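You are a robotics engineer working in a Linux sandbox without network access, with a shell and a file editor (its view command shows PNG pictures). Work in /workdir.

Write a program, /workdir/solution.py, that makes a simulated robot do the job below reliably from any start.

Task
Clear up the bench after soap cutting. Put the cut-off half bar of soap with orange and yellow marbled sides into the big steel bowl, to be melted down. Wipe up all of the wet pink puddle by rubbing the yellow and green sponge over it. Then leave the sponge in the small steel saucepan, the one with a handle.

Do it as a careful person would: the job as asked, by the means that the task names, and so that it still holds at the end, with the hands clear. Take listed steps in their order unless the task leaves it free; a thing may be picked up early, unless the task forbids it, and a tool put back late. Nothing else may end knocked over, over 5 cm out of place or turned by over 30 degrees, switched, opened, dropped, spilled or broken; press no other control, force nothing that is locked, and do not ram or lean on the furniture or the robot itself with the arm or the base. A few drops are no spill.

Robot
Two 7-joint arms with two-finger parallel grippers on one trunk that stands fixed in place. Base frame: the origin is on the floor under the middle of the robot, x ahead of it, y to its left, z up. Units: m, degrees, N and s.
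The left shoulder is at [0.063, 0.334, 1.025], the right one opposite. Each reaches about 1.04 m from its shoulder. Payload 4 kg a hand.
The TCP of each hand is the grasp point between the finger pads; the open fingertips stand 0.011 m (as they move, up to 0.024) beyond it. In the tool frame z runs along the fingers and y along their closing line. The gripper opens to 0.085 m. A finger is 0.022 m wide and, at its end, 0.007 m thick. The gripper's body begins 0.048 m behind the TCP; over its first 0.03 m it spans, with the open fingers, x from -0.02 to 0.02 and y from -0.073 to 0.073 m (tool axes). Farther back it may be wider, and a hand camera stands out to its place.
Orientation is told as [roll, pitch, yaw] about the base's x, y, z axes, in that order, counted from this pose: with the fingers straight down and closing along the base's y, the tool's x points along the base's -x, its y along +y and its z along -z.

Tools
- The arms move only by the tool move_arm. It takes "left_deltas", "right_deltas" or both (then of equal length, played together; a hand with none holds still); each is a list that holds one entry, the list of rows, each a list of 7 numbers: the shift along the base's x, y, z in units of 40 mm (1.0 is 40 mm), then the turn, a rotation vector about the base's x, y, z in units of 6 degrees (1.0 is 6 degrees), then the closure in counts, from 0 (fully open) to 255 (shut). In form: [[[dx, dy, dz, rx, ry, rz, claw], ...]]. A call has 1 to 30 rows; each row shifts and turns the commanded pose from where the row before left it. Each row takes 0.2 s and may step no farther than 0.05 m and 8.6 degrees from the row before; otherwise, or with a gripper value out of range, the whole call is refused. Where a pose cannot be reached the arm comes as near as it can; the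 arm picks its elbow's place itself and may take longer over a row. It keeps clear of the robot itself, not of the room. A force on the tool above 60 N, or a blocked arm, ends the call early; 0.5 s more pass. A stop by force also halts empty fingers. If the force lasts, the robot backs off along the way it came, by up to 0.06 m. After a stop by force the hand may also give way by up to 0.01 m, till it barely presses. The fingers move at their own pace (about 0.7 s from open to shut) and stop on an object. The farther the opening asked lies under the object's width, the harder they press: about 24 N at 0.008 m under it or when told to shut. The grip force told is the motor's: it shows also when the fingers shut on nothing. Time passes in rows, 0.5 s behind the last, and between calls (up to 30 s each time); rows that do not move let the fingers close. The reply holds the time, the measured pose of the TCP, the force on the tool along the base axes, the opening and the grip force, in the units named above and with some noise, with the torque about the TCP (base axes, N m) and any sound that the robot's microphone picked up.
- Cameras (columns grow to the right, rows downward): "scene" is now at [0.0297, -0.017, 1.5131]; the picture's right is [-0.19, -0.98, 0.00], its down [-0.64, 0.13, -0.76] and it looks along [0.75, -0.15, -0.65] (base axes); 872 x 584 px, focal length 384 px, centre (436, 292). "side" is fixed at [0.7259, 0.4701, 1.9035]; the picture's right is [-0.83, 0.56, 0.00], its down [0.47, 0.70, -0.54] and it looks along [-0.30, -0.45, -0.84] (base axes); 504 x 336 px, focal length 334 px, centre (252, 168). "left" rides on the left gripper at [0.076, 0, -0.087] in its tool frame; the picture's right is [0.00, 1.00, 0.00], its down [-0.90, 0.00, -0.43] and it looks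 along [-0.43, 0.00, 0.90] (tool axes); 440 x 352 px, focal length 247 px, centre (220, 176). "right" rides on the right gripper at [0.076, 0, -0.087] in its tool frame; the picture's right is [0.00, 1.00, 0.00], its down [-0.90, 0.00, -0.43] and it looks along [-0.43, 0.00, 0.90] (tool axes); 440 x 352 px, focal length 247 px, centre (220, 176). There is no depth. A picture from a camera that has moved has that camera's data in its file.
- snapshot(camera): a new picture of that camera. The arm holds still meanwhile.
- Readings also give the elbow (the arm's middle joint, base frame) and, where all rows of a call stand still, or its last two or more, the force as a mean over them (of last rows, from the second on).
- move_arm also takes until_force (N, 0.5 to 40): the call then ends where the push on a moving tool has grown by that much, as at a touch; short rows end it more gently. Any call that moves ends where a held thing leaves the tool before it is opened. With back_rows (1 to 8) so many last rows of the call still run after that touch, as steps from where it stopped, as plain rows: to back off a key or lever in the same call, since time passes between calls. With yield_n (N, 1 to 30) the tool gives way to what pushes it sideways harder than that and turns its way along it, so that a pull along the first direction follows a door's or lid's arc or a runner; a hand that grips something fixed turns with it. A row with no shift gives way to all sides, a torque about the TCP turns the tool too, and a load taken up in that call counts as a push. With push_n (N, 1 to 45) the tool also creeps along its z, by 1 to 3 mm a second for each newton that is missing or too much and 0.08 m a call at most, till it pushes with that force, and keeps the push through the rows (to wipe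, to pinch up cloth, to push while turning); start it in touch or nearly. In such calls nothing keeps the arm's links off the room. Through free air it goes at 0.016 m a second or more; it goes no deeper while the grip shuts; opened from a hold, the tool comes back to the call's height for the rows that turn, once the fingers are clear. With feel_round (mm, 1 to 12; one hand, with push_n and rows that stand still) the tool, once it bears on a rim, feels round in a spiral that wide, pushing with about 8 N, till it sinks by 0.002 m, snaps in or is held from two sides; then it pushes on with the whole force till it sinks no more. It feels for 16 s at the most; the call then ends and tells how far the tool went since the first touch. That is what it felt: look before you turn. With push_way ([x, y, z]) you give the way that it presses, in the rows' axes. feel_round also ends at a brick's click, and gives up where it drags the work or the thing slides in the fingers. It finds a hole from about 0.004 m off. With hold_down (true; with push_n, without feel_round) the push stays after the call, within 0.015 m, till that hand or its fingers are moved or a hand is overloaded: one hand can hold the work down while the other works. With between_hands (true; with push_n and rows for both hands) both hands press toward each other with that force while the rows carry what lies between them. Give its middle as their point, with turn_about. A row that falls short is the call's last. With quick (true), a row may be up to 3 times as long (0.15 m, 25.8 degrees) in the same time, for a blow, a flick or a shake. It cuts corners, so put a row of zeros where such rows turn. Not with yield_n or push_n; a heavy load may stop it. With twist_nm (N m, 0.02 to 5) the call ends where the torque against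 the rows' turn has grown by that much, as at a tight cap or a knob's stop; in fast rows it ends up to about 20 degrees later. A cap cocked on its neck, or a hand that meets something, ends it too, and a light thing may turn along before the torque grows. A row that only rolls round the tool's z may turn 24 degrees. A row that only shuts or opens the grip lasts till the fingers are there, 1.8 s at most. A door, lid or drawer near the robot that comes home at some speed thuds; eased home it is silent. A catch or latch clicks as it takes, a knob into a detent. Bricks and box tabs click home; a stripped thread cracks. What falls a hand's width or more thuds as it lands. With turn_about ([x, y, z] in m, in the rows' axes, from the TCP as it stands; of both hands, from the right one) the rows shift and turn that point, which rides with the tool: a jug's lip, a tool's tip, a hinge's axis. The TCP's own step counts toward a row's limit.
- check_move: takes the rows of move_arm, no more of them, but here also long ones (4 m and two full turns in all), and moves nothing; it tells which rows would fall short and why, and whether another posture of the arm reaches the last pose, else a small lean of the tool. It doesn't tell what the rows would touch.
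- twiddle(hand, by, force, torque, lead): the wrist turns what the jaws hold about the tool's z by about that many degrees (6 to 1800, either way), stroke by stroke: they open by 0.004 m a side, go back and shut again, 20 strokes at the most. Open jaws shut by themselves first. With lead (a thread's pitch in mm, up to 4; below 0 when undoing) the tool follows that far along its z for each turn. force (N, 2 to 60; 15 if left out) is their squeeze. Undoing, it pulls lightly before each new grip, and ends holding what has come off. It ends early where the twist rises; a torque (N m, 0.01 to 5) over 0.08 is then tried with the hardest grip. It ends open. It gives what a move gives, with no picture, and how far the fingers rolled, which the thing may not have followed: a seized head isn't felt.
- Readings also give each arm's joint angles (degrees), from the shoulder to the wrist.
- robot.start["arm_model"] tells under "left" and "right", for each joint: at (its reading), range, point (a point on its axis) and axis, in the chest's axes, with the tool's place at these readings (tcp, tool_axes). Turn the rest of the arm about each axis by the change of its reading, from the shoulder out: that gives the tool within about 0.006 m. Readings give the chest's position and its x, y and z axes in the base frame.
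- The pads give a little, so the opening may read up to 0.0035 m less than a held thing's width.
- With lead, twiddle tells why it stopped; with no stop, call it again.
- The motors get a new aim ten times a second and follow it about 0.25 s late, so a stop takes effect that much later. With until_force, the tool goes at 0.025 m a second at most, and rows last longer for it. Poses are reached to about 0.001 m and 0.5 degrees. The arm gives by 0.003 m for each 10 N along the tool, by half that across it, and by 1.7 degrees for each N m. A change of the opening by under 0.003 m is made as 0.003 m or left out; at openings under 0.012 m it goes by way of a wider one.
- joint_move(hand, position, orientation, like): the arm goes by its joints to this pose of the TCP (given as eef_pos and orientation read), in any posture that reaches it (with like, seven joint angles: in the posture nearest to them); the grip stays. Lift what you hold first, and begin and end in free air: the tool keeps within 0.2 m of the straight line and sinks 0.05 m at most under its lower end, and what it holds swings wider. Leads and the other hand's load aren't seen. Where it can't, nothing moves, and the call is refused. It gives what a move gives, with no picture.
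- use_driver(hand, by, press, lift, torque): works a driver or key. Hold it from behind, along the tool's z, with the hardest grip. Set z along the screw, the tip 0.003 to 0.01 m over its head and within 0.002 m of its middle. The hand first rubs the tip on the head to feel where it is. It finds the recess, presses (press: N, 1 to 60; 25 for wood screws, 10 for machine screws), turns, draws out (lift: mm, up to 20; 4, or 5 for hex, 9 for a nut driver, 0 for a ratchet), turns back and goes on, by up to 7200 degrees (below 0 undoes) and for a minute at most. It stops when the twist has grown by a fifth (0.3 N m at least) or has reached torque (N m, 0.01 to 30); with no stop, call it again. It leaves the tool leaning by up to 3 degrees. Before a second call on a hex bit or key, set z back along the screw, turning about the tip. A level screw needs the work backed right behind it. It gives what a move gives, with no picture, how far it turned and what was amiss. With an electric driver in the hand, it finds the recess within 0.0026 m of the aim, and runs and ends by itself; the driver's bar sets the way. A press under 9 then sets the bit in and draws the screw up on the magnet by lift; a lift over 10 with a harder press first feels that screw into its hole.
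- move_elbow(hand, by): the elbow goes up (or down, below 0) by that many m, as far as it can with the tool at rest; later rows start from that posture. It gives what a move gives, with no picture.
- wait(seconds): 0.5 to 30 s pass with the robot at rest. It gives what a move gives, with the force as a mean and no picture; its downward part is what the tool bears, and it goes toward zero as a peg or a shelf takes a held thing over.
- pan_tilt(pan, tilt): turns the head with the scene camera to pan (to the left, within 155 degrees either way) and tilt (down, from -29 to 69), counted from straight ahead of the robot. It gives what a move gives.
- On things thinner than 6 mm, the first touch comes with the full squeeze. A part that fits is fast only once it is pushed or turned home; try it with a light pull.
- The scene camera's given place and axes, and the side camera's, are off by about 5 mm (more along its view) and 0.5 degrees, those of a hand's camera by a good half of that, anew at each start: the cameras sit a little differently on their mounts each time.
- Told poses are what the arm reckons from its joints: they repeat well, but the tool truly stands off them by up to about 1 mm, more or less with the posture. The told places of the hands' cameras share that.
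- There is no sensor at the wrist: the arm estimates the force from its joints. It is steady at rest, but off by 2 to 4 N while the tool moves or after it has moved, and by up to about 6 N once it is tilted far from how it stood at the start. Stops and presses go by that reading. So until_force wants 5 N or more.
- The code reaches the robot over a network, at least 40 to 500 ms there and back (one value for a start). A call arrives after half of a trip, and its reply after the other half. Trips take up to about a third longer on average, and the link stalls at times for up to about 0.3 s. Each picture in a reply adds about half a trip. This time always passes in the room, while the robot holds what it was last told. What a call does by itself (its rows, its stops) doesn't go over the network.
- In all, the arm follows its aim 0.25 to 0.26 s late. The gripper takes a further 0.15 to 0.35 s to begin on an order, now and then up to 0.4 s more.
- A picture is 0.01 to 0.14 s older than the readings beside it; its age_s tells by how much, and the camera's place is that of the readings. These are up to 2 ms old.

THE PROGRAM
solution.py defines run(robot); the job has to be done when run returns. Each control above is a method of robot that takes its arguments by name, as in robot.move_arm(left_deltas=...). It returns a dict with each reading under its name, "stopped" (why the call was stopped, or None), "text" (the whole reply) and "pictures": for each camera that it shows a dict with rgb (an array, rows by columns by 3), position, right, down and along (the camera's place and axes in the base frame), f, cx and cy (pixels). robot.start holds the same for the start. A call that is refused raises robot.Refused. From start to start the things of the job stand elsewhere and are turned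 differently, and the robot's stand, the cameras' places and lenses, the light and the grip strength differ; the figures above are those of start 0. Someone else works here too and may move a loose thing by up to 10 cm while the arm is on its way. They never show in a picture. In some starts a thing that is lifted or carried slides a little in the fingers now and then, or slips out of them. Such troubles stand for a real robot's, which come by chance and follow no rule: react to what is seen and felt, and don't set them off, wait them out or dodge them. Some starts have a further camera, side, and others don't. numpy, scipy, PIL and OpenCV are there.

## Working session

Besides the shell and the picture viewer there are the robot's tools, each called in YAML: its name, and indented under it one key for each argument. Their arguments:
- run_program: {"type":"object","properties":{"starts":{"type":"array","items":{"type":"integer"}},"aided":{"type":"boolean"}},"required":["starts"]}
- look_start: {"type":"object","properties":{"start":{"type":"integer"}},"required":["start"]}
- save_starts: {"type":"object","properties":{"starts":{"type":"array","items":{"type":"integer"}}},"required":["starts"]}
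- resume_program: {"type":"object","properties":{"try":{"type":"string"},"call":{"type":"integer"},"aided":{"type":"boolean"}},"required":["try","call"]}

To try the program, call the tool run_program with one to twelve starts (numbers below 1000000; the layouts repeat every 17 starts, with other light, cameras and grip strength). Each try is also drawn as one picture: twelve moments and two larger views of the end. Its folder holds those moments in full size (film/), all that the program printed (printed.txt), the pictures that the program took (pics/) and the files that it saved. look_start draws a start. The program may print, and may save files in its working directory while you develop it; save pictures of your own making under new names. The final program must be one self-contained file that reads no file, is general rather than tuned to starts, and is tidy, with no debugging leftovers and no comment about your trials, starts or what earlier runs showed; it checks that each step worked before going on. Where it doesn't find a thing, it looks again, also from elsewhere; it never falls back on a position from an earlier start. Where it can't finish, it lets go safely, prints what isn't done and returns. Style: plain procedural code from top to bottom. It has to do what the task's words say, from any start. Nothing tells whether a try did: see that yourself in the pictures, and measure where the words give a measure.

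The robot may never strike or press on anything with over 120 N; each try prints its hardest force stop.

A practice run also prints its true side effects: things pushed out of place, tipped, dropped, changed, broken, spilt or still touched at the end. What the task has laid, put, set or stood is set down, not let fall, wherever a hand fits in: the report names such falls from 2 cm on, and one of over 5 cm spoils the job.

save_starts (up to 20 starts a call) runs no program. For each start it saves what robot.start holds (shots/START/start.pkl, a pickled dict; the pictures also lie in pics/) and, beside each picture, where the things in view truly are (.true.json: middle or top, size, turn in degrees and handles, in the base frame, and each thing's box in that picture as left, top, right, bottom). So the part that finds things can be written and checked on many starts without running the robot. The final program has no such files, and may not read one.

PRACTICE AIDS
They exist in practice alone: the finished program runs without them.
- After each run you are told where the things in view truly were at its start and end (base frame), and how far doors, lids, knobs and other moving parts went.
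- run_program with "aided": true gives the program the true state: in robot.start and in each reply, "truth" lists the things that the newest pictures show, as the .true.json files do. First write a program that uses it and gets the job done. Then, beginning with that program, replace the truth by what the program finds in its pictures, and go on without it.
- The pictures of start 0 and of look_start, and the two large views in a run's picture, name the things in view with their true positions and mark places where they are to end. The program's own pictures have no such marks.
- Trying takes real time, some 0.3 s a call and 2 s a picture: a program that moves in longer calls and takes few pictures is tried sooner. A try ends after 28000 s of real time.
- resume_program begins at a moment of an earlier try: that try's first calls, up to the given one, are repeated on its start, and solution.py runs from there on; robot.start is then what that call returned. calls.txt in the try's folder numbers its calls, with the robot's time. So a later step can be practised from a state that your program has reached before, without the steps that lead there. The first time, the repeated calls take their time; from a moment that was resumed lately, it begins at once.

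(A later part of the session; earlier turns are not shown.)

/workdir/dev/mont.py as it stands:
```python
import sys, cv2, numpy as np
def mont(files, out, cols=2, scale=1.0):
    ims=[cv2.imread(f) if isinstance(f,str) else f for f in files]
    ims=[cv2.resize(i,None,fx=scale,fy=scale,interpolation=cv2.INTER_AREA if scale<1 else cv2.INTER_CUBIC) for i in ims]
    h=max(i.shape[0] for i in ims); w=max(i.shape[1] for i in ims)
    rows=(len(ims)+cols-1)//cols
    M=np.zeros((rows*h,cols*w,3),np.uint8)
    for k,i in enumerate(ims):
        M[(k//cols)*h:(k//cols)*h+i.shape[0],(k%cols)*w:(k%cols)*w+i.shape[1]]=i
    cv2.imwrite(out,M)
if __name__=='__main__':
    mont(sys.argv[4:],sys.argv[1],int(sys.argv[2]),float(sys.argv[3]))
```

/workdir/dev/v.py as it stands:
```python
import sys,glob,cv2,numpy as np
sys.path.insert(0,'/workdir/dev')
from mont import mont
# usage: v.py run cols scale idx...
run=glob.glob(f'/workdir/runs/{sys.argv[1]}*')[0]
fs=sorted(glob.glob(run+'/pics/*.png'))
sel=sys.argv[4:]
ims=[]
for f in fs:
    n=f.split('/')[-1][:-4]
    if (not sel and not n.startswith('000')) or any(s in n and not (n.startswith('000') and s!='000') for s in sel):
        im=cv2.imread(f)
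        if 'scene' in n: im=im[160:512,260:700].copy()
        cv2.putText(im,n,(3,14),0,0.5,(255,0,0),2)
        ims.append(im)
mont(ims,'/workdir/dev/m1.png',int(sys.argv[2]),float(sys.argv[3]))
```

View /workdir/dev/m1.png

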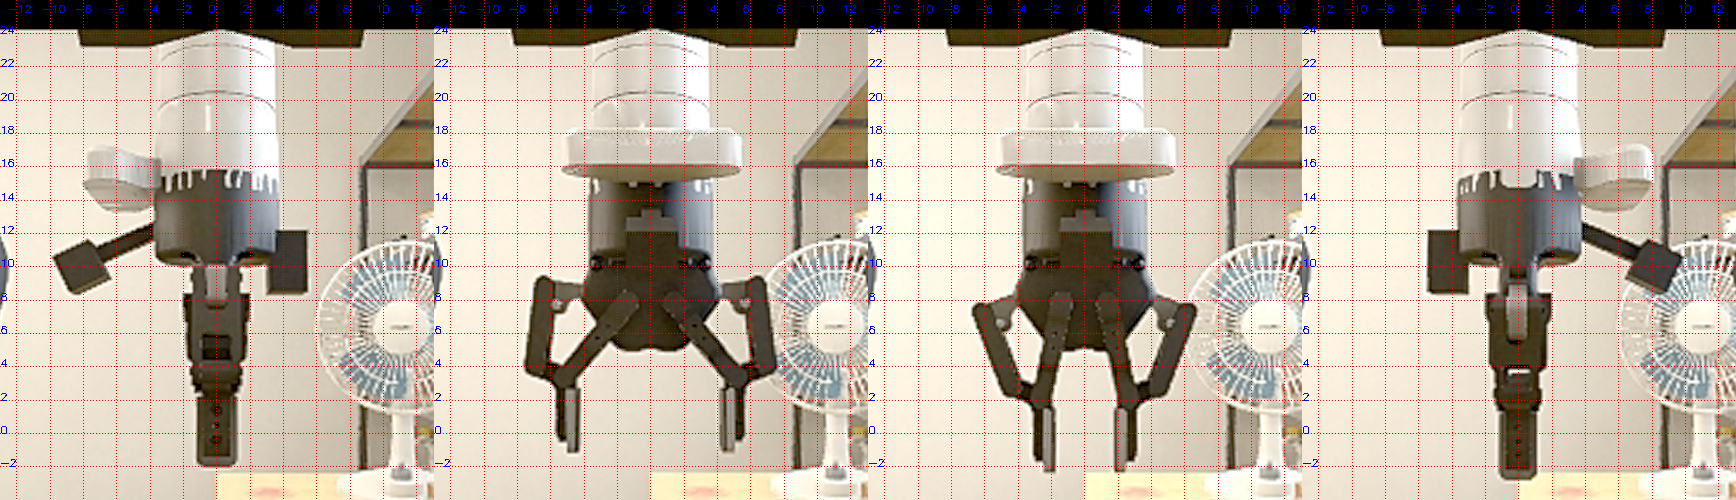

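```bash
cd /workdir; cat > dev/lib2.py <<'E'
import pickle
import numpy as np
from scipy.spatial.transform import Rotation as Rot

now = {}
LOG = []
SIDE = {'left': 1, 'right': -1}
def note(r, tag=''):
    now.update({k: v for k, v in r.items() if k not in ('pictures', 'text')})
    LOG.append((tag, dict(r), dict(now)))
    return r
def inward(h, p):
    return -SIDE[h] * np.degrees(np.arctan2(p[1] - SIDE[h] * 0.33, p[0] - 0.06))
def twist(h, p, yaw):
    return (SIDE[h] * yaw + inward(h, p)) % 360
def claw_for(w):
    return int(np.clip(round((0.0851 - w) / 0.0851 * 255), 0, 255))
claw = {'left': 0, 'right': 0}
def move(robot, h, p, yaw=None, roll=0.0, step=0.045, turn=8.2, **kw):
    p = np.array(p, float)
    p0 = np.array(now[h + '_eef_pos']); e0 = np.array(now[h + '_orientation'])
    yaw = e0[2] if yaw is None else yaw
    dyaw = SIDE[h] * (twist(h, p, yaw) - inward(h, p) - twist(h, p0, e0[2]) + inward(h, p0))
    e1 = np.array([roll, 0, e0[2] + dyaw])
    n = int(max(1, np.ceil(np.linalg.norm(p - p0) / step), np.ceil(np.linalg.norm(e1 - e0) / turn)))
    Rs = Rot.from_euler('xyz', np.linspace(e0, e1, n + 1), degrees=True)
    rows = [[*map(float, (p - p0) / n / 0.04), *map(float, (Rs[i + 1] * Rs[i].inv()).as_rotvec(degrees=True) / 6), claw[h]] for i in range(n)]
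    for i in range(0, n, 30):
        r = note(robot.move_arm(**{h + '_deltas': [rows[i:i + 30]]}, **kw), 'move')
        if r['stopped']:
            print('STOPPED', r['stopped']); break
    print('move', h, np.round(p, 3), round(yaw), '->', r[h + '_eef_pos'], r[h + '_orientation'], 'F', r[h + '_contact_force'], 'w', r[h + '_width'], r[h + '_finger_force'], 't', r['t'], np.round(r[h + '_joint angles']))
    return r
def rest(robot, h):
    p = [0.40, SIDE[h] * 0.50, 1.2]; yaw = SIDE[h] * 90
    like = [inward(h, p), 15, 0, 70, 0, 95, 180 - twist(h, p, yaw)]
    r = note(robot.joint_move(hand=h, position=p, orientation=[0, 0, yaw], like=[float(a) for a in like]), 'jm')
    print('jm', h, np.round(like), r[h + '_eef_pos'], r[h + '_orientation'], r[h + '_joint angles'], r['t'], r['stopped'])
def grip(robot, h, w):
    claw[h] = claw_for(w)
    r = note(robot.move_arm(**{h + '_deltas': [[[0, 0, 0, 0, 0, 0, claw[h]]]]}), 'grip')
    print('grip', w, r[h + '_width'], r[h + '_finger_force'], r['t'], r[h + '_contact_force'])
def snap(robot, cam, tag=''):
    return note(robot.snapshot(camera=cam), 'snap:' + tag)
def thing(name):
    for tag, r, _ in reversed(LOG):
        for t in r.get('truth') or []:
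            if name in t['name']:
                return t
def save():
    pickle.dump(LOG, open('log.pkl', 'wb'))
def unit(a):
    return np.array([np.cos(np.radians(a)), np.sin(np.radians(a)), 0])
def pair(robot, h, c, yaw, tag, z=1.06):
    c = np.array([c[0], c[1], z])
    move(robot, h, c - 0.03 * unit(yaw + 90), yaw); snap(robot, h, tag + 'A')
    move(robot, h, c + 0.03 * unit(yaw + 90), yaw); snap(robot, h, tag + 'B')
def pan_centre():
    t = thing('pan'); a = t['yaw']
    return np.array(t['centre']) - 0.075 * unit(a) + 0.0035 * unit(a + 90)
E
cat dev/lib2.py > solution.py; cat >> solution.py <<'E'
def run(robot):
    try:
        job(robot)
    finally:
        save()
def job(robot):
    note(robot.start, 'start')
    rest(robot, 'left'); rest(robot, 'right')
    for pan in (25, -25):
        note(robot.pan_tilt(pan=pan, tilt=48)); snap(robot, 'scene', 'survey%d' % pan)
    t = thing('marbled'); c = np.array(t['centre']); yaw = (t['yaw'] - 20) % 180
    pair(robot, 'left', c, yaw, 'soap')
    g = c - 0.02 * unit(yaw)
    grip(robot, 'left', 0.036)
    move(robot, 'left', [g[0], g[1], 0.97], yaw); snap(robot, 'left', 'soapnear')
    move(robot, 'left', [g[0], g[1], 0.902], yaw, step=0.01, until_force=8); snap(robot, 'left', 'soapin')
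    grip(robot, 'left', 0)
    move(robot, 'left', [g[0], g[1], 1.06], yaw, step=0.03); snap(robot, 'left', 'soapheld')
    b = np.array(thing('bowl')['centre']) - 0.02 * unit(yaw)
    move(robot, 'left', [b[0], b[1], 1.10], yaw, step=0.03); snap(robot, 'left', 'bowl')
    move(robot, 'left', [b[0], b[1], 1.04], yaw, step=0.03); snap(robot, 'left', 'bowlnear')
    move(robot, 'left', [b[0], b[1], 0.93], yaw, step=0.03)
    move(robot, 'left', [b[0], b[1], 0.895], yaw, step=0.004, until_force=5)
    grip(robot, 'left', 0.045)
    move(robot, 'left', [b[0], b[1], 1.12], yaw, step=0.03); snap(robot, 'left', 'bowldone')
    print(thing('marbled'))
    move(robot, 'left', [0.4, 0.5, 1.2], 90)
    snap(robot, 'scene', 'soapdone')
    t = thing('sponge'); c = np.array(t['centre']); k = np.array(t['corners'])
    e = max([k[1] - k[0], k[2] - k[1]], key=lambda v: np.linalg.norm(v[:2]))
    yaw = np.degrees(np.arctan2(e[1], e[0])) % 180 - 180
    if twist('right', c, yaw) < 110: yaw -= 180
    tar = thing('tar')['centre']
    pud = np.array([0.643, -0.2, 0]) + [round((tar[0] - 0.538) / 0.05) * 0.05, round((tar[1] - 0.214) / 0.05) * 0.05, 0]
    pc = pan_centre()
    pair(robot, 'right', pc, -120, 'pan', 1.08)
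    pair(robot, 'right', pud, -180, 'puddle')
    pair(robot, 'right', c, yaw, 'sponge')
    move(robot, 'right', [c[0], c[1], 0.97], yaw); snap(robot, 'right', 'spongenear')
    move(robot, 'right', [c[0], c[1], 0.894], yaw, step=0.01, until_force=8); snap(robot, 'right', 'spongein')
    grip(robot, 'right', 0.042)
    move(robot, 'right', [c[0], c[1], 0.96], yaw, step=0.02); snap(robot, 'right', 'spongeheld')
    move(robot, 'right', [pud[0] - 0.05, pud[1] - 0.02, 1.0], 90)
    move(robot, 'right', [pud[0] - 0.05, pud[1], 0.915], 90)
    move(robot, 'right', [pud[0] - 0.05, pud[1], 0.885], 90, step=0.004, until_force=5)
    z = [0, 0, 0, 0, 0, 0, claw['right']]
    fw = [[0.25] + z[1:]] * 9; bw = [[-0.25] + z[1:]] * 9
    for i in range(2):
        r = note(robot.move_arm(right_deltas=[[z] * 2 + fw + bw], push_n=7))
        print('wipe', r['right_eef_pos'], r['right_contact_force'], r['right_width'], r['right_finger_force'], r['stopped'])
    move(robot, 'right', [pud[0] - 0.05, pud[1], 0.95], 90)
    move(robot, 'right', [pud[0], pud[1] + 0.06, 1.08], 90); snap(robot, 'right', 'wiped')
    pc = pan_centre()
    move(robot, 'right', [pc[0], pc[1], 1.06], 120); snap(robot, 'right', 'panheld'); snap(robot, 'scene', 'panheld')
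    pc = pan_centre()
    move(robot, 'right', [pc[0], pc[1], 0.99], 120); snap(robot, 'right', 'pannear')
    move(robot, 'right', [pc[0], pc[1], 0.885], 120, step=0.005, until_force=5); snap(robot, 'right', 'panin')
    grip(robot, 'right', 0.064); snap(robot, 'right', 'panopen')
    move(robot, 'right', [pc[0], pc[1], 1.08], 120, step=0.02); snap(robot, 'right', 'pandone')
    print(thing('sponge'), thing('pan'))
    move(robot, 'right', [0.4, -0.5, 1.2], 120)
    snap(robot, 'scene', 'end')
E
```

```text
(no output)
```

run_program:
  starts: [0]
  aided: true

```text
start 0: the program ran to its end; ended at 122 s after 69 calls; force stops 0; side effects: sponge is still touched; picture: runs/006_start0/film.png
truly, at the start (base frame, m): marbled soap half bar middle [0.496, 0.359, 0.879], turned -90.0 degrees; steel mixing bowl middle [0.593, 0.007, 0.922], turned 178.0 degrees; sponge middle [0.534, -0.271, 0.876]; milk pan middle [0.536, -0.498, 0.909], turned -56.0 degrees; tar soap bar middle [0.54, 0.217, 0.9], turned -90.0 degrees; tar soap bar middle [0.536, 0.211, 0.873], turned -90.0 degrees; plain soap bar middle [0.579, 0.373, 0.929], turned -90.0 degrees; charcoal soap bar middle [0.63, 0.299, 0.893], turned -90.0 degrees
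truly, at the end (base frame, m): marbled soap half bar middle [0.594, 0.007, 0.883], turned -91.0 degrees; steel mixing bowl middle [0.593, 0.007, 0.922], turned 178.0 degrees; sponge middle [0.401, -0.5, 1.178]; milk pan middle [0.536, -0.498, 0.909], turned -56.0 degrees; clay soap bar middle [0.558, 0.514, 0.893], turned -90.0 degrees; plain soap bar middle [0.579, 0.373, 0.929], turned -90.0 degrees; clay soap bar middle [0.58, 0.514, 0.893], turned -90.0 degrees; plain soap bar middle [0.577, 0.39, 0.9], turned -90.0 degrees; rose soap bar middle [0.602, 0.515, 0.893], turned -90.0 degrees; rose soap bar middle [0.622, 0.514, 0.892], turned -90.0 degrees; plain soap bar middle [0.577, 0.391, 0.873], turned -90.0 degrees; rose soap bar middle [0.645, 0.514, 0.892], turned -90.0 degrees; sage soap bar middle [0.645, 0.41, 0.893], turned -90.0 degrees; rose soap bar middle [0.671, 0.515, 0.893], turned -90.0 degrees; sage soap bar middle [0.669, 0.409, 0.893], turned -90.0 degrees; oat soap bar middle [0.697, 0.515, 0.893], turned -90.0 degrees
truly, parts that move: press ram slides from 0 (shut) to 38 (open) mm: -0 at the start, -0 to -0 on the way, -0 at the end; press lever turns from 0 (shut) to 90 (open) degrees: -0 at the start, -0 to -0 on the way, -0 at the end
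7. 27. 14. 88. -7. 66. -7.]
move right [ 0.593 -0.22   1.   ] 90 -> [0.5936, -0.2193, 0.9993] [0.0, 0.0, 90.5] F [-0.5, 0.0, -1.0] w 0.0436 5.2 t 84.8 [ 29.  36.  34.  68. -20.  81. -87.]
move right [ 0.593 -0.2    0.915] 90 -> [0.5928, -0.2007, 0.9147] [0.1, 0.0, 89.9] F [-0.6, 1.5, -0.1] w 0.0436 5.6 t 86.0 [ 31.  41.  33.  77. -22.  69. -87.]
STOPPED stopped in row 8 (right hand): the force on the tool changed by as much as was asked; the commanded pose now lies on the row's line, as far along as the tool got
move right [ 0.593 -0.2    0.885] 90 -> [0.593, -0.2003, 0.8977] [-0.2, -0.1, 89.9] F [-0.8, 0.5, 2.0] w 0.0446 6.1 t 88.4 [ 31.  42.  32.  78. -23.  66. -86.]
wipe [0.5956, -0.2002, 0.8915] [2.7, 0.8, 6.2] 0.0449 7.9 None
wipe [0.5954, -0.2002, 0.8913] [2.9, 0.9, 5.7] 0.0449 7.8 None
move right [ 0.593 -0.2    0.95 ] 90 -> [0.5896, -0.2003, 0.9443] [0.5, 0.0, 89.8] F [-0.6, 1.4, -1.5] w 0.0436 5.5 t 99.4 [ 31.  39.  32.  74. -20.  73. -89.]
move right [ 0.643 -0.14   1.08 ] 90 -> [0.6429, -0.1394, 1.0799] [0.3, 0.2, 90.3] F [0.4, 0.2, -1.2] w 0.0436 5.3 t 101.1 [  25.   48.   30.   28.  -23.  107. -100.]
move right [ 0.497 -0.434  1.06 ] 120 -> [0.4982, -0.4331, 1.0597] [-0.1, -0.5, 119.8] F [-0.4, 0.8, -0.2] w 0.0436 5.5 t 105.0 [  7.  21.  31.  81. -11.  82. -36.]
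move right [ 0.497 -0.434  0.99 ] 120 -> [0.4969, -0.435, 0.9899] [0.0, 0.2, 119.8] F [0.2, 0.4, -0.4] w 0.0436 5.8 t 107.5 [  7.  23.  30.  91. -12.  69. -35.]
STOPPED stopped in row 19 (right hand): the force on the tool changed by as much as was asked; the commanded pose now lies on the row's line, as far along as the tool got
move right [ 0.497 -0.434  0.885] 120 -> [0.4973, -0.4324, 0.9036] [0.0, 0.3, 120.3] F [0.0, 0.7, 1.2] w 0.0439 5.5 t 112.7 [  6.  29.  28.  99. -16.  55. -32.]
grip 0.064 0.064 0.1 115.7 [-0.4, 1.3, -1.6]
move right [ 0.497 -0.434  1.08 ] 120 -> [0.4964, -0.434, 1.0808] [0.0, 0.1, 119.8] F [0.1, 0.6, -1.8] w 0.064 0.6 t 118.8 [  7.  20.  30.  78. -10.  85. -38.]
{'name': 'sponge', 'centre': [0.497, -0.434, 1.059], 'corners': [[0.545, -0.458, 1.072], [0.5, -0.38, 1.072], [0.448, -0.41, 1.046], [0.493, -0.488, 1.072]], 'top_z': 1.075} {'name': 'milk pan', 'centre': [0.536, -0.498, 0.909], 'size': [0.288, 0.145, 0.098], 'yaw': -56.0, 'tilt': 0, 'foot_top_z': [0.86, 0.958], 'handles': [[0.586, -0.567, 0.936]]}
move right [ 0.4 -0.5  1.2] 120 -> [0.4, -0.5002, 1.1997] [-0.4, -0.2, 119.9] F [-0.2, 1.6, -1.1] w 0.064 0.1 t 121.0 [ -2.  10.  33.  68.  -6. 103. -27.]
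```

```bash
cd /workdir; sed -e 's/  */ /g' runs/006*/printed.txt | cut -c1-175 | grep -vE "move (left|right) \[[^]]* 1\.(06|08|2) ?\]"; python3 dev/v.py 006 6 0.7
```

```text
jm left [-27. 15. 0. 70. 0. 95. 117.] [0.4001, 0.5002, 1.2002] [0.3, 0.2, 89.9] [-25.1, 10.3, 2.2, 66.6, -0.4, 103.4, 117.3] 3.7 None
jm right [-27. 15. 0. 70. 0. 95. 117.] [0.4001, -0.4999, 1.1996] [-0.3, -0.2, -89.9] [-24.2, 10.2, 3.1, 67.0, -0.3, 103.1, 117.2] 10.8 None
grip 0.036 0.036 0.1 23.6 [-0.4, 1.1, -0.4]
move left [0.489 0.34 0.97 ] 70 -> [0.4895, 0.3393, 0.9693] [-0.1, 0.0, 69.8] F [0.4, 0.2, -1.0] w 0.036 0.0 t 25.1 [ -8. 21. -9. 96. 4. 64. 108.]
move left [0.489 0.34 0.902] 70 -> [0.4891, 0.3406, 0.9028] [-0.2, 0.1, 69.8] F [-1.3, -0.6, 0.4] w 0.036 0.1 t 29.2 [ -8. 26. -9. 102. 5. 52. 107.]
grip 0 0.0221 24.0 31.3 [-0.3, -0.8, -0.1]
move left [ 0.586 -0.012 1.1 ] 70 -> [0.5853, -0.0092, 1.1001] [0.0, 0.0, 69.9] F [-1.1, 0.2, -1.4] w 0.0221 24.1 t 39.1 [ 32. 56. -11. 5. 11. 119. 77.]
move left [ 0.586 -0.012 1.04 ] 70 -> [0.5858, -0.0123, 1.0396] [0.1, -0.1, 69.9] F [-0.4, 0.8, 0.5] w 0.0221 23.9 t 41.9 [ 30. 50. -13. 32. 10. 99. 74.]
move left [ 0.586 -0.012 0.93 ] 70 -> [0.5867, -0.0123, 0.9305] [0.0, -0.1, 69.9] F [0.1, 0.1, -0.4] w 0.0221 24.0 t 44.1 [ 28. 50. -13. 51. 10. 80. 72.]
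STOPPED stopped in row 8 (left hand): the force on the tool changed by as much as was asked; the commanded pose now lies on the row's line, as far along as the tool got
move left [ 0.586 -0.012 0.895] 70 -> [0.5862, -0.011, 0.9065] [0.1, -0.1, 69.9] F [-0.1, -0.9, 0.5] w 0.0221 23.9 t 46.5 [ 28. 51. -13. 54. 10. 76. 72.]
grip 0.045 0.0452 0.0 48.4 [-0.2, -0.9, 0.3]
move left [ 0.586 -0.012 1.12 ] 70 -> [0.5859, -0.0119, 1.1014] [-0.3, 0.5, 69.9] F [-0.1, 0.0, -0.1] w 0.0452 0.1 t 51.1 [ 32. 57. -12. 4. 11. 119. 77.]
{'name': 'marbled soap half bar', 'centre': [0.594, 0.007, 0.883], 'size': [0.094, 0.051, 0.039], 'yaw': -91.0, 'tilt': 0, 'foot_top_z': [0.864, 0.903]}
move right [ 0.534 -0.271 0.97 ] -186 -> [0.5341, -0.2729, 0.9706] [-0.2, -0.3, 174.0] F [0.1, 1.5, -0.1] w 0.0851 0.1 t 72.6 [16. 27. 15. 86. -8. 68. -6.]
move right [ 0.534 -0.271 0.894] -186 -> [0.5342, -0.2709, 0.893] [-0.1, -0.1, 174.3] F [-1.4, 0.7, 0.4] w 0.0851 0.0 t 77.0 [16. 32. 14. 94. -9. 56. -5.]
grip 0.042 0.0446 6.9 79.3 [-0.3, 0.6, 4.0]
move right [ 0.534 -0.271 0.96 ] -186 -> [0.5334, -0.2708, 0.9578] [0.3, 0.0, 174.3] F [-0.3, 1.6, -0.5] w 0.0436 5.3 t 81.2 [17. 27. 14. 88. -7. 66. -7.]
move right [ 0.593 -0.22 1. ] 90 -> [0.5936, -0.2193, 0.9993] [0.0, 0.0, 90.5] F [-0.5, 0.0, -1.0] w 0.0436 5.2 t 84.8 [ 29. 36. 34. 68. -20. 81. -87.]
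move right [ 0.593 -0.2 0.915] 90 -> [0.5928, -0.2007, 0.9147] [0.1, 0.0, 89.9] F [-0.6, 1.5, -0.1] w 0.0436 5.6 t 86.0 [ 31. 41. 33. 77. -22. 69. -87.]
STOPPED stopped in row 8 (right hand): the force on the tool changed by as much as was asked; the commanded pose now lies on the row's line, as far along as the tool got
move right [ 0.593 -0.2 0.885] 90 -> [0.593, -0.2003, 0.8977] [-0.2, -0.1, 89.9] F [-0.8, 0.5, 2.0] w 0.0446 6.1 t 88.4 [ 31. 42. 32. 78. -23. 66. -86.]
wipe [0.5956, -0.2002, 0.8915] [2.7, 0.8, 6.2] 0.0449 7.9 None
wipe [0.5954, -0.2002, 0.8913] [2.9, 0.9, 5.7] 0.0449 7.8 None
move right [ 0.593 -0.2 0.95 ] 90 -> [0.5896, -0.2003, 0.9443] [0.5, 0.0, 89.8] F [-0.6, 1.4, -1.5] w 0.0436 5.5 t 99.4 [ 31. 39. 32. 74. -20. 73. -89.]
move right [ 0.497 -0.434 0.99 ] 120 -> [0.4969, -0.435, 0.9899] [0.0, 0.2, 119.8] F [0.2, 0.4, -0.4] w 0.0436 5.8 t 107.5 [ 7. 23. 30. 91. -12. 69. -35.]
STOPPED stopped in row 19 (right hand): the force on the tool changed by as much as was asked; the commanded pose now lies on the row's line, as far along as the tool got
move right [ 0.497 -0.434 0.885] 120 -> [0.4973, -0.4324, 0.9036] [0.0, 0.3, 120.3] F [0.0, 0.7, 1.2] w 0.0439 5.5 t 112.7 [ 6. 29. 28. 99. -16. 55. -32.]
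grip 0.064 0.064 0.1 115.7 [-0.4, 1.3, -1.6]
{'name': 'sponge', 'centre': [0.497, -0.434, 1.059], 'corners': [[0.545, -0.458, 1.072], [0.5, -0.38, 1.072], [0.448, -0.41, 1.046], [0.493, -0.488, 1.072]], 'top_z': 1.075} {
```

View /workdir/dev/m1.png

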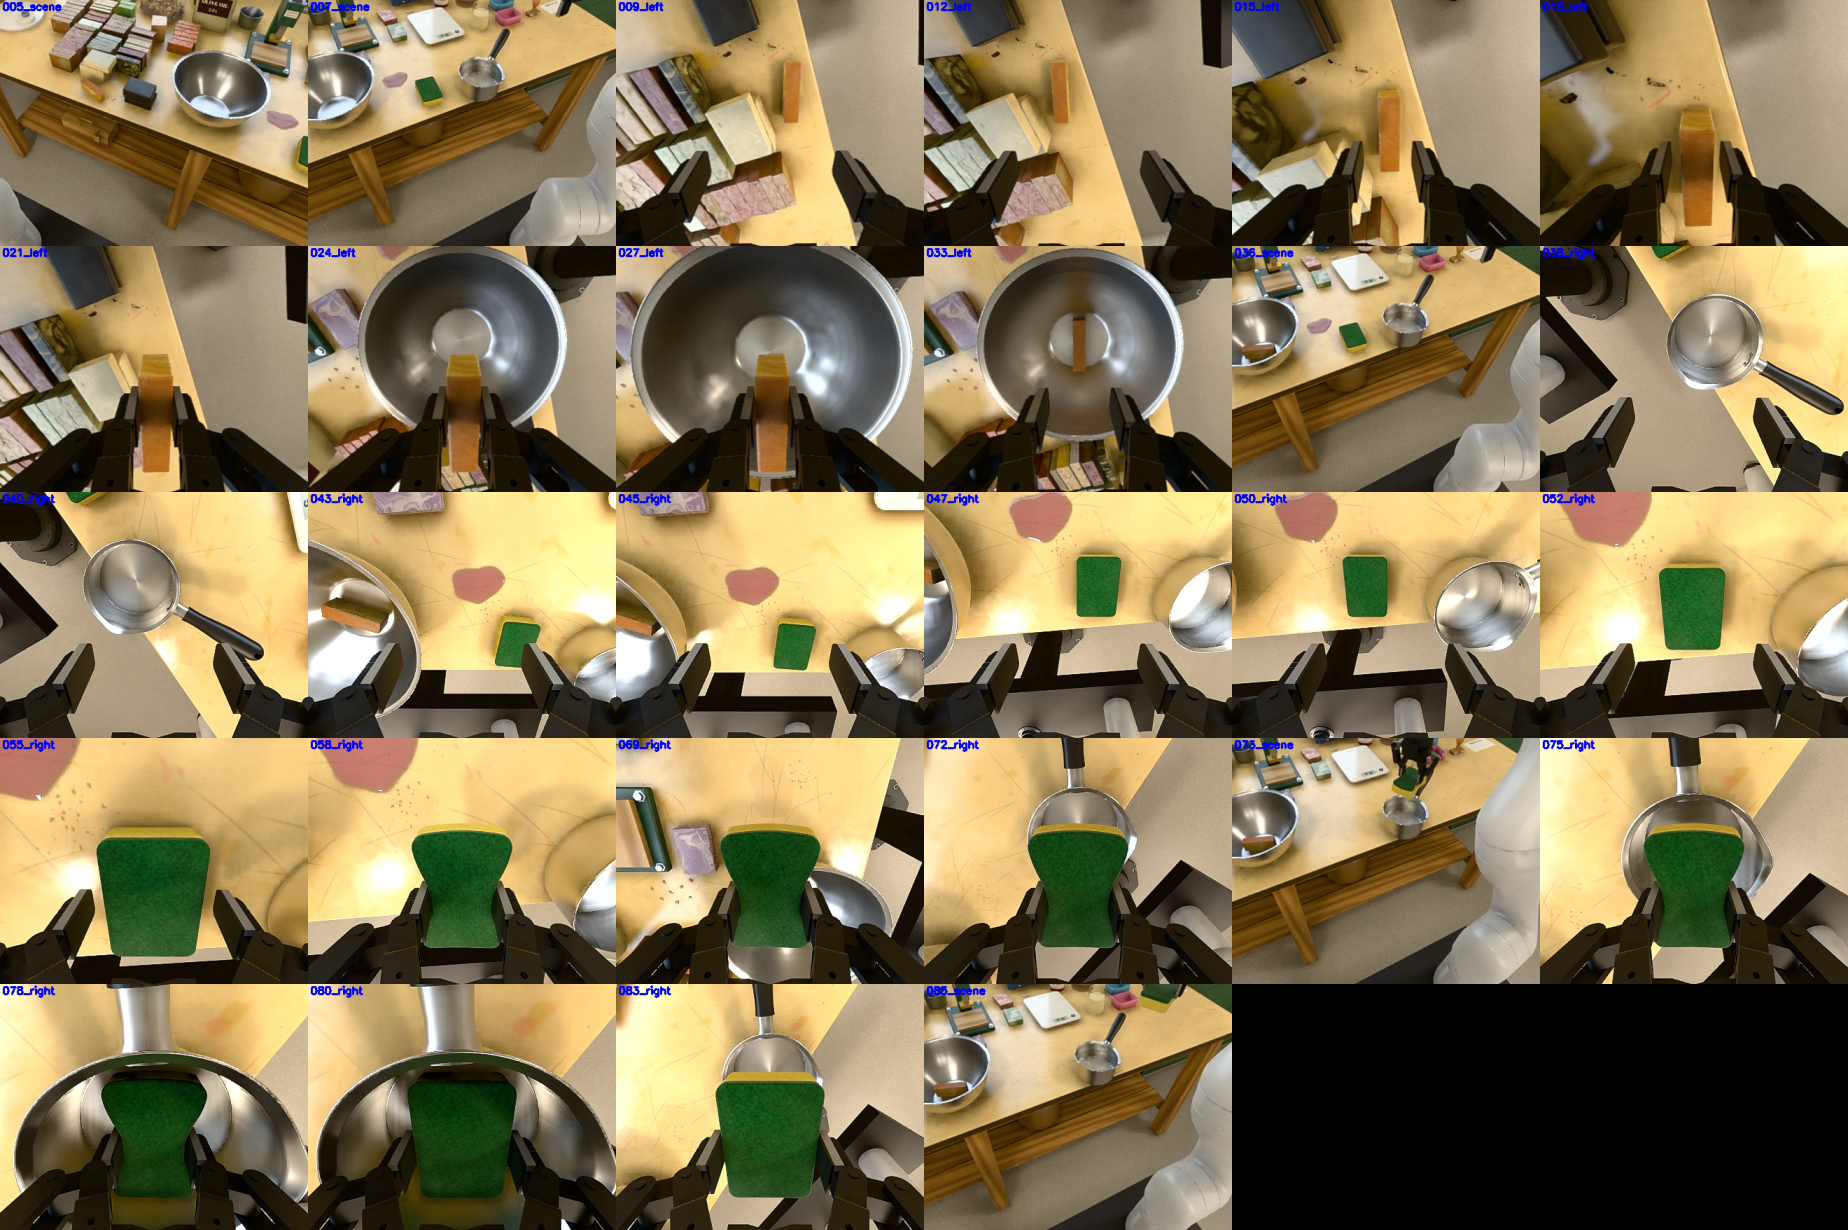

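```bash
cd /workdir; cat > dev/ld.py <<'E'
import pickle,glob,numpy as np,cv2
def load(run):
    d=glob.glob(f'/workdir/runs/{run}*')[0] if not run.startswith('/') else run
    return pickle.load(open(d+'/log.pkl','rb'))
def pics(L):
    out=[]
    for t,r,n in L:
        if t.startswith('snap:'):
            for k,p in r['pictures'].items():
                out.append((t[5:],k,p,r.get('truth'),n))
    return out
def proj(p,P):
    Q=np.asarray(P)-p['position']; z=Q@p['along']
    return np.stack([p['cx']+p['f']*(Q@p['right'])/z,p['cy']+p['f']*(Q@p['down'])/z],-1)
def flat(p,c,z,half,res):
    a=np.arange(-half,half+1e-9,res)
    X,Y=np.meshgrid(c[0]-a,c[1]-a,indexing='ij')
    uv=proj(p,np.stack([X,Y,0*X+z],-1)).astype('f4')-0.5
    return cv2.remap(p['rgb'],uv[...,0],uv[...,1],cv2.INTER_CUBIC)
E
python3 - <<'E'
import sys; sys.path.insert(0,'dev')
from ld import *; from mont import mont
P={t:p for t,k,p,tr,n in pics(load('006'))}
ims=[]
for t in ['panA','panB','pannear','panopen']:
    im=flat(P[t],[0.497,-0.434],0.932,0.1,0.0005)[...,::-1].copy()
    for r in (0.06,0.065,0.07):
        for a in np.arange(0,6.28,0.1): im[int(200+r/0.0005*np.cos(a)),int(200+r/0.0005*np.sin(a))]=(0,0,255)
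    ims.append(im)
for t in ['bowl','bowlnear','bowldone','survey25']:
    im=flat(P[t],[0.593,0.007],0.984,0.16,0.0008)[...,::-1].copy()
    for r in (0.12,0.13):
        for a in np.arange(0,6.28,0.05): im[int(200+r/0.0008*np.cos(a)),int(200+r/0.0008*np.sin(a))]=(0,0,255)
    ims.append(im)
mont(ims,'dev/m1.png',4,1)
E
```

```text
(no output)
```

View /workdir/dev/m1.png

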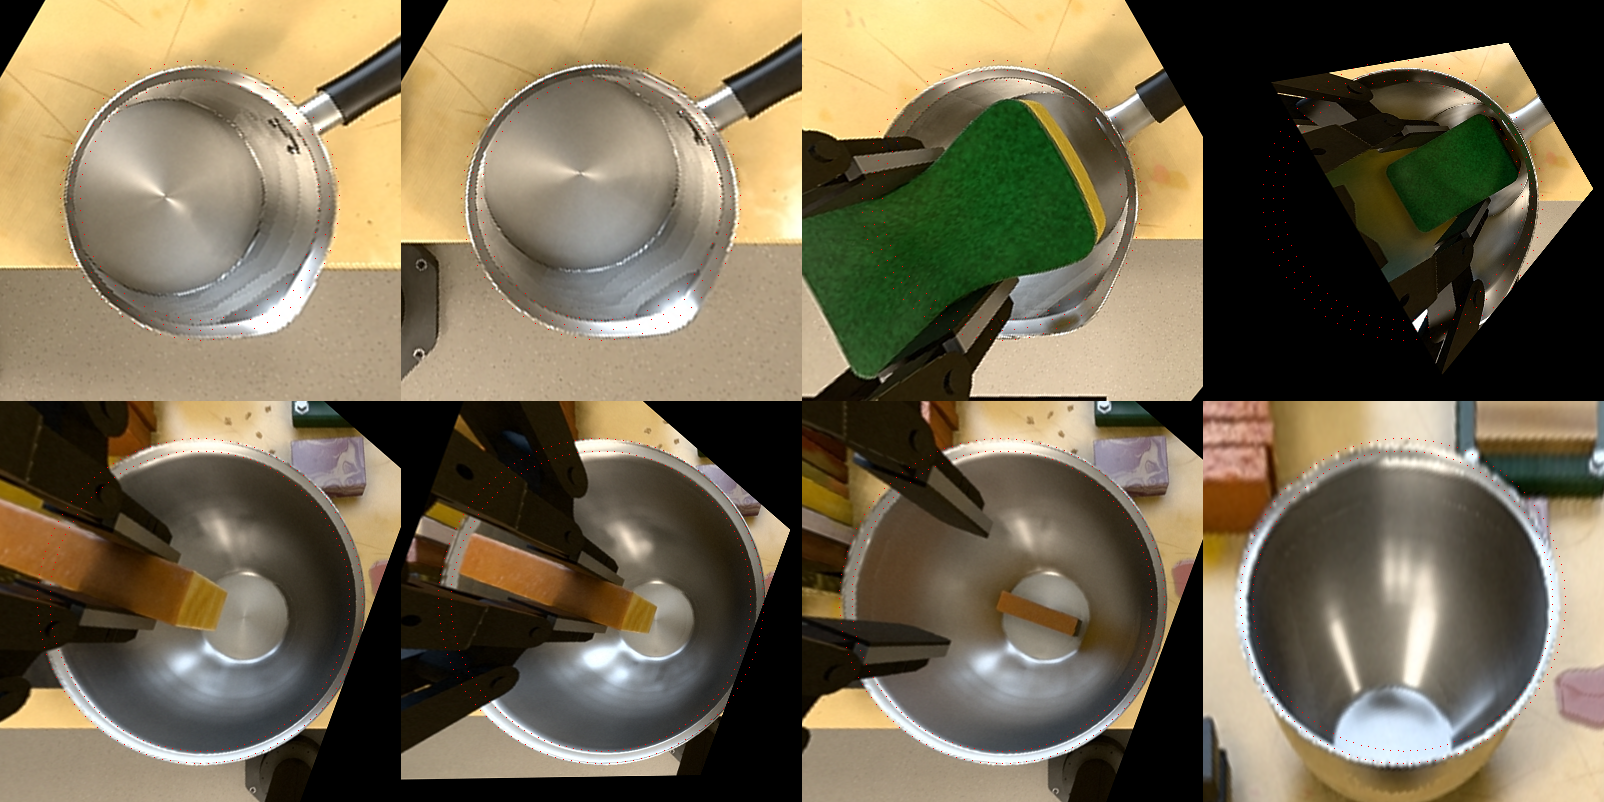

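```bash
cd /workdir; python3 - <<'E'
s=open('dev/lib2.py').read()
a=s.index('def move('); b=s.index('def rest(')
s=s[:a]+'''OUT = []
def say(*a):
    OUT.append(' '.join(str(x) for x in a))
def attitude(h, p, yaw):
    d = np.array([p[0] - 0.06, p[1] - SIDE[h] * 0.33]); r = np.linalg.norm(d)
    for lean in np.radians(np.arange(0, 46, 0.5)):
        a, b = r - 0.309 * np.sin(lean), p[2] + 0.309 * np.cos(lean) - 1.025
        span = np.hypot(a, b)
        if span < 0.715:
            fore = np.arctan2(b, a) - np.arccos(np.clip((span ** 2 + 0.314 ** 2 - 0.421 ** 2) / (2 * span * 0.314), -1, 1))
            if np.degrees(fore - lean) < 22:
                break
    return Rot.from_rotvec(lean * np.array([d[1], -d[0], 0]) / r) * Rot.from_euler('z', yaw, degrees=True)
def pose(h):
    R = Rot.from_euler('xyz', now[h + '_orientation'], degrees=True)
    q = R.as_quat()
    return np.array(now[h + '_eef_pos']), R, np.degrees(2 * np.arctan2(q[2], q[3]))
def move(robot, h, p, yaw=None, roll=0.0, step=0.045, **kw):
    p = np.array(p, float)
    p0, R0, y0 = pose(h)
    yaw = y0 if yaw is None else yaw
    y1 = y0 + SIDE[h] * (twist(h, p, yaw) - inward(h, p) - twist(h, p0, y0) + inward(h, p0))
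    off0 = (attitude(h, p0, y0).inv() * R0).as_rotvec(); off1 = np.radians([roll, 0, 0])
    n = int(max(1, np.ceil(np.linalg.norm(p - p0) / step)))
    while True:
        Rs = [attitude(h, p0 + t * (p - p0), y0 + t * (y1 - y0)) * Rot.from_rotvec(off0 + t * (off1 - off0)) for t in np.linspace(0, 1, n + 1)]
        turns = np.array([(b * a.inv()).as_rotvec(degrees=True) for a, b in zip(Rs, Rs[1:])])
        if np.linalg.norm(turns, axis=1).max() < 8.4:
            break
        n += 1
    rows = [[*map(float, (p - p0) / n / 0.04), *map(float, t / 6), claw[h]] for t in turns]
    for i in range(0, n, 30):
        r = note(robot.move_arm(**{h + '_deltas': [rows[i:i + 30]]}, **kw), 'move')
        if r['stopped']:
            say('STOPPED', r['stopped'])
            if 'as much as was asked' not in r['stopped']: print('STOPPED', r['t'], r['stopped'])
            break
    extra = [l for l in r['text'].split('\\n') if not l.startswith(('left_', 'right_', 't:', 'chest', 'head', 'stopped in')) and 'allow a turn' not in l]
    if extra: print(r['t'], extra)
    say('move', h, np.round(p, 3), round(yaw), '->', r[h + '_eef_pos'], r[h + '_orientation'], 'F', r[h + '_contact_force'], 'w', r[h + '_width'], r[h + '_finger_force'], 't', r['t'], np.round(r[h + '_joint angles']))
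    return r
'''+s[b:].replace("print(","say(").replace("def save():\n","def save():\n    open('out.txt','w').write('\\n'.join(OUT))\n")
open('dev/lib3.py','w').write(s)
E
cat dev/lib3.py > solution.py; cat >> solution.py <<'E'
def run(robot):
    try:
        job(robot)
    finally:
        save()
def soap_pose():
    t = thing('marbled'); return np.array(t['centre']), (t['yaw'] - 20) % 180
def sponge_pose():
    t = thing('sponge'); c = np.array(t['centre']); k = np.array(t['corners'])
    e = max([k[1] - k[0], k[2] - k[1]], key=lambda v: np.linalg.norm(v[:2]))
    yaw = np.degrees(np.arctan2(e[1], e[0])) % 180 - 180
    if twist('right', c, yaw) < 110: yaw -= 180
    return c, yaw
def job(robot):
    note(robot.start, 'start')
    rest(robot, 'left'); rest(robot, 'right')
    for pan in (25, -25):
        note(robot.pan_tilt(pan=pan, tilt=48)); snap(robot, 'scene', 'survey%d' % pan)
    tar = thing('tar')['centre']
    pud = np.array([0.643, -0.2, 0]) + [round((tar[0] - 0.538) / 0.05) * 0.05, round((tar[1] - 0.214) / 0.05) * 0.05, 0]
    c, yaw = soap_pose()
    pair(robot, 'left', c, yaw, 'soap')
    grip(robot, 'left', 0.036)
    for i in range(2):
        c, yaw = soap_pose(); g = c - 0.02 * unit(yaw)
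        move(robot, 'left', [g[0], g[1], 0.98], yaw); snap(robot, 'left', 'soapnear')
        if np.linalg.norm(soap_pose()[0] - c) < 0.003: break
        print('soap moved', c, soap_pose(), now['t'])
    move(robot, 'left', [g[0], g[1], 0.902], yaw, step=0.01, until_force=8); snap(robot, 'left', 'soapin')
    grip(robot, 'left', 0)
    move(robot, 'left', [g[0], g[1], 1.05], yaw, step=0.03)
    b = np.array(thing('bowl')['centre']) - 0.02 * unit(yaw)
    move(robot, 'left', [b[0], b[1], 1.06], yaw, step=0.03); snap(robot, 'left', 'bowl')
    b = np.array(thing('bowl')['centre']) - 0.02 * unit(yaw)
    move(robot, 'left', [b[0], b[1], 0.93], yaw, step=0.03)
    move(robot, 'left', [b[0], b[1], 0.895], yaw, step=0.004, until_force=5)
    grip(robot, 'left', 0.045)
    move(robot, 'left', [b[0], b[1], 1.08], yaw, step=0.03); snap(robot, 'left', 'bowldone')
    move(robot, 'left', [0.4, 0.5, 1.2], 90)
    pair(robot, 'right', pud, -180, 'puddle')
    c, yaw = sponge_pose()
    pair(robot, 'right', c, yaw, 'sponge')
    for i in range(2):
        c, yaw = sponge_pose()
        move(robot, 'right', [c[0], c[1], 0.97], yaw); snap(robot, 'right', 'spongenear')
        if np.linalg.norm(sponge_pose()[0] - c) < 0.003: break
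        print('sponge moved', c, sponge_pose(), now['t'])
    move(robot, 'right', [c[0], c[1], 0.894], yaw, step=0.01, until_force=8)
    grip(robot, 'right', 0.042)
    move(robot, 'right', [c[0], c[1], 1.0], yaw, step=0.02)
    move(robot, 'right', [pud[0] - 0.05, pud[1] - 0.02, 1.0], 90)
    move(robot, 'right', [pud[0] - 0.05, pud[1], 0.915], 90)
    move(robot, 'right', [pud[0] - 0.05, pud[1], 0.885], 90, step=0.004, until_force=5)
    z = [0, 0, 0, 0, 0, 0, claw['right']]
    fw = [[0.25] + z[1:]] * 7; bw = [[-0.25] + z[1:]] * 7
    r = note(robot.move_arm(right_deltas=[[z] * 2 + fw + bw + fw + bw], push_n=7))
    say('wipe', r['right_eef_pos'], r['right_contact_force'], r['right_width'], r['right_finger_force'], r['stopped'])
    move(robot, 'right', [pud[0] - 0.05, pud[1], 1.0], 90)
    pc = pan_centre()
    move(robot, 'right', [pc[0], pc[1], 1.04], 120); snap(robot, 'right', 'panheld'); snap(robot, 'scene', 'wiped')
    pc = pan_centre()
    move(robot, 'right', [pc[0], pc[1], 0.99], 120); snap(robot, 'right', 'pannear')
    r = move(robot, 'right', [pc[0], pc[1], 0.885], 120, step=0.005, until_force=5)
    move(robot, 'right', np.array(r['right_eef_pos']) + [0, 0, 0.006], 120)
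    grip(robot, 'right', 0.075)
    move(robot, 'right', [pc[0], pc[1], 1.06], 120, step=0.02); snap(robot, 'right', 'pandone')
    move(robot, 'right', [0.4, -0.5, 1.2], 120)
    snap(robot, 'scene', 'end')
E
```

```text
(no output)
```

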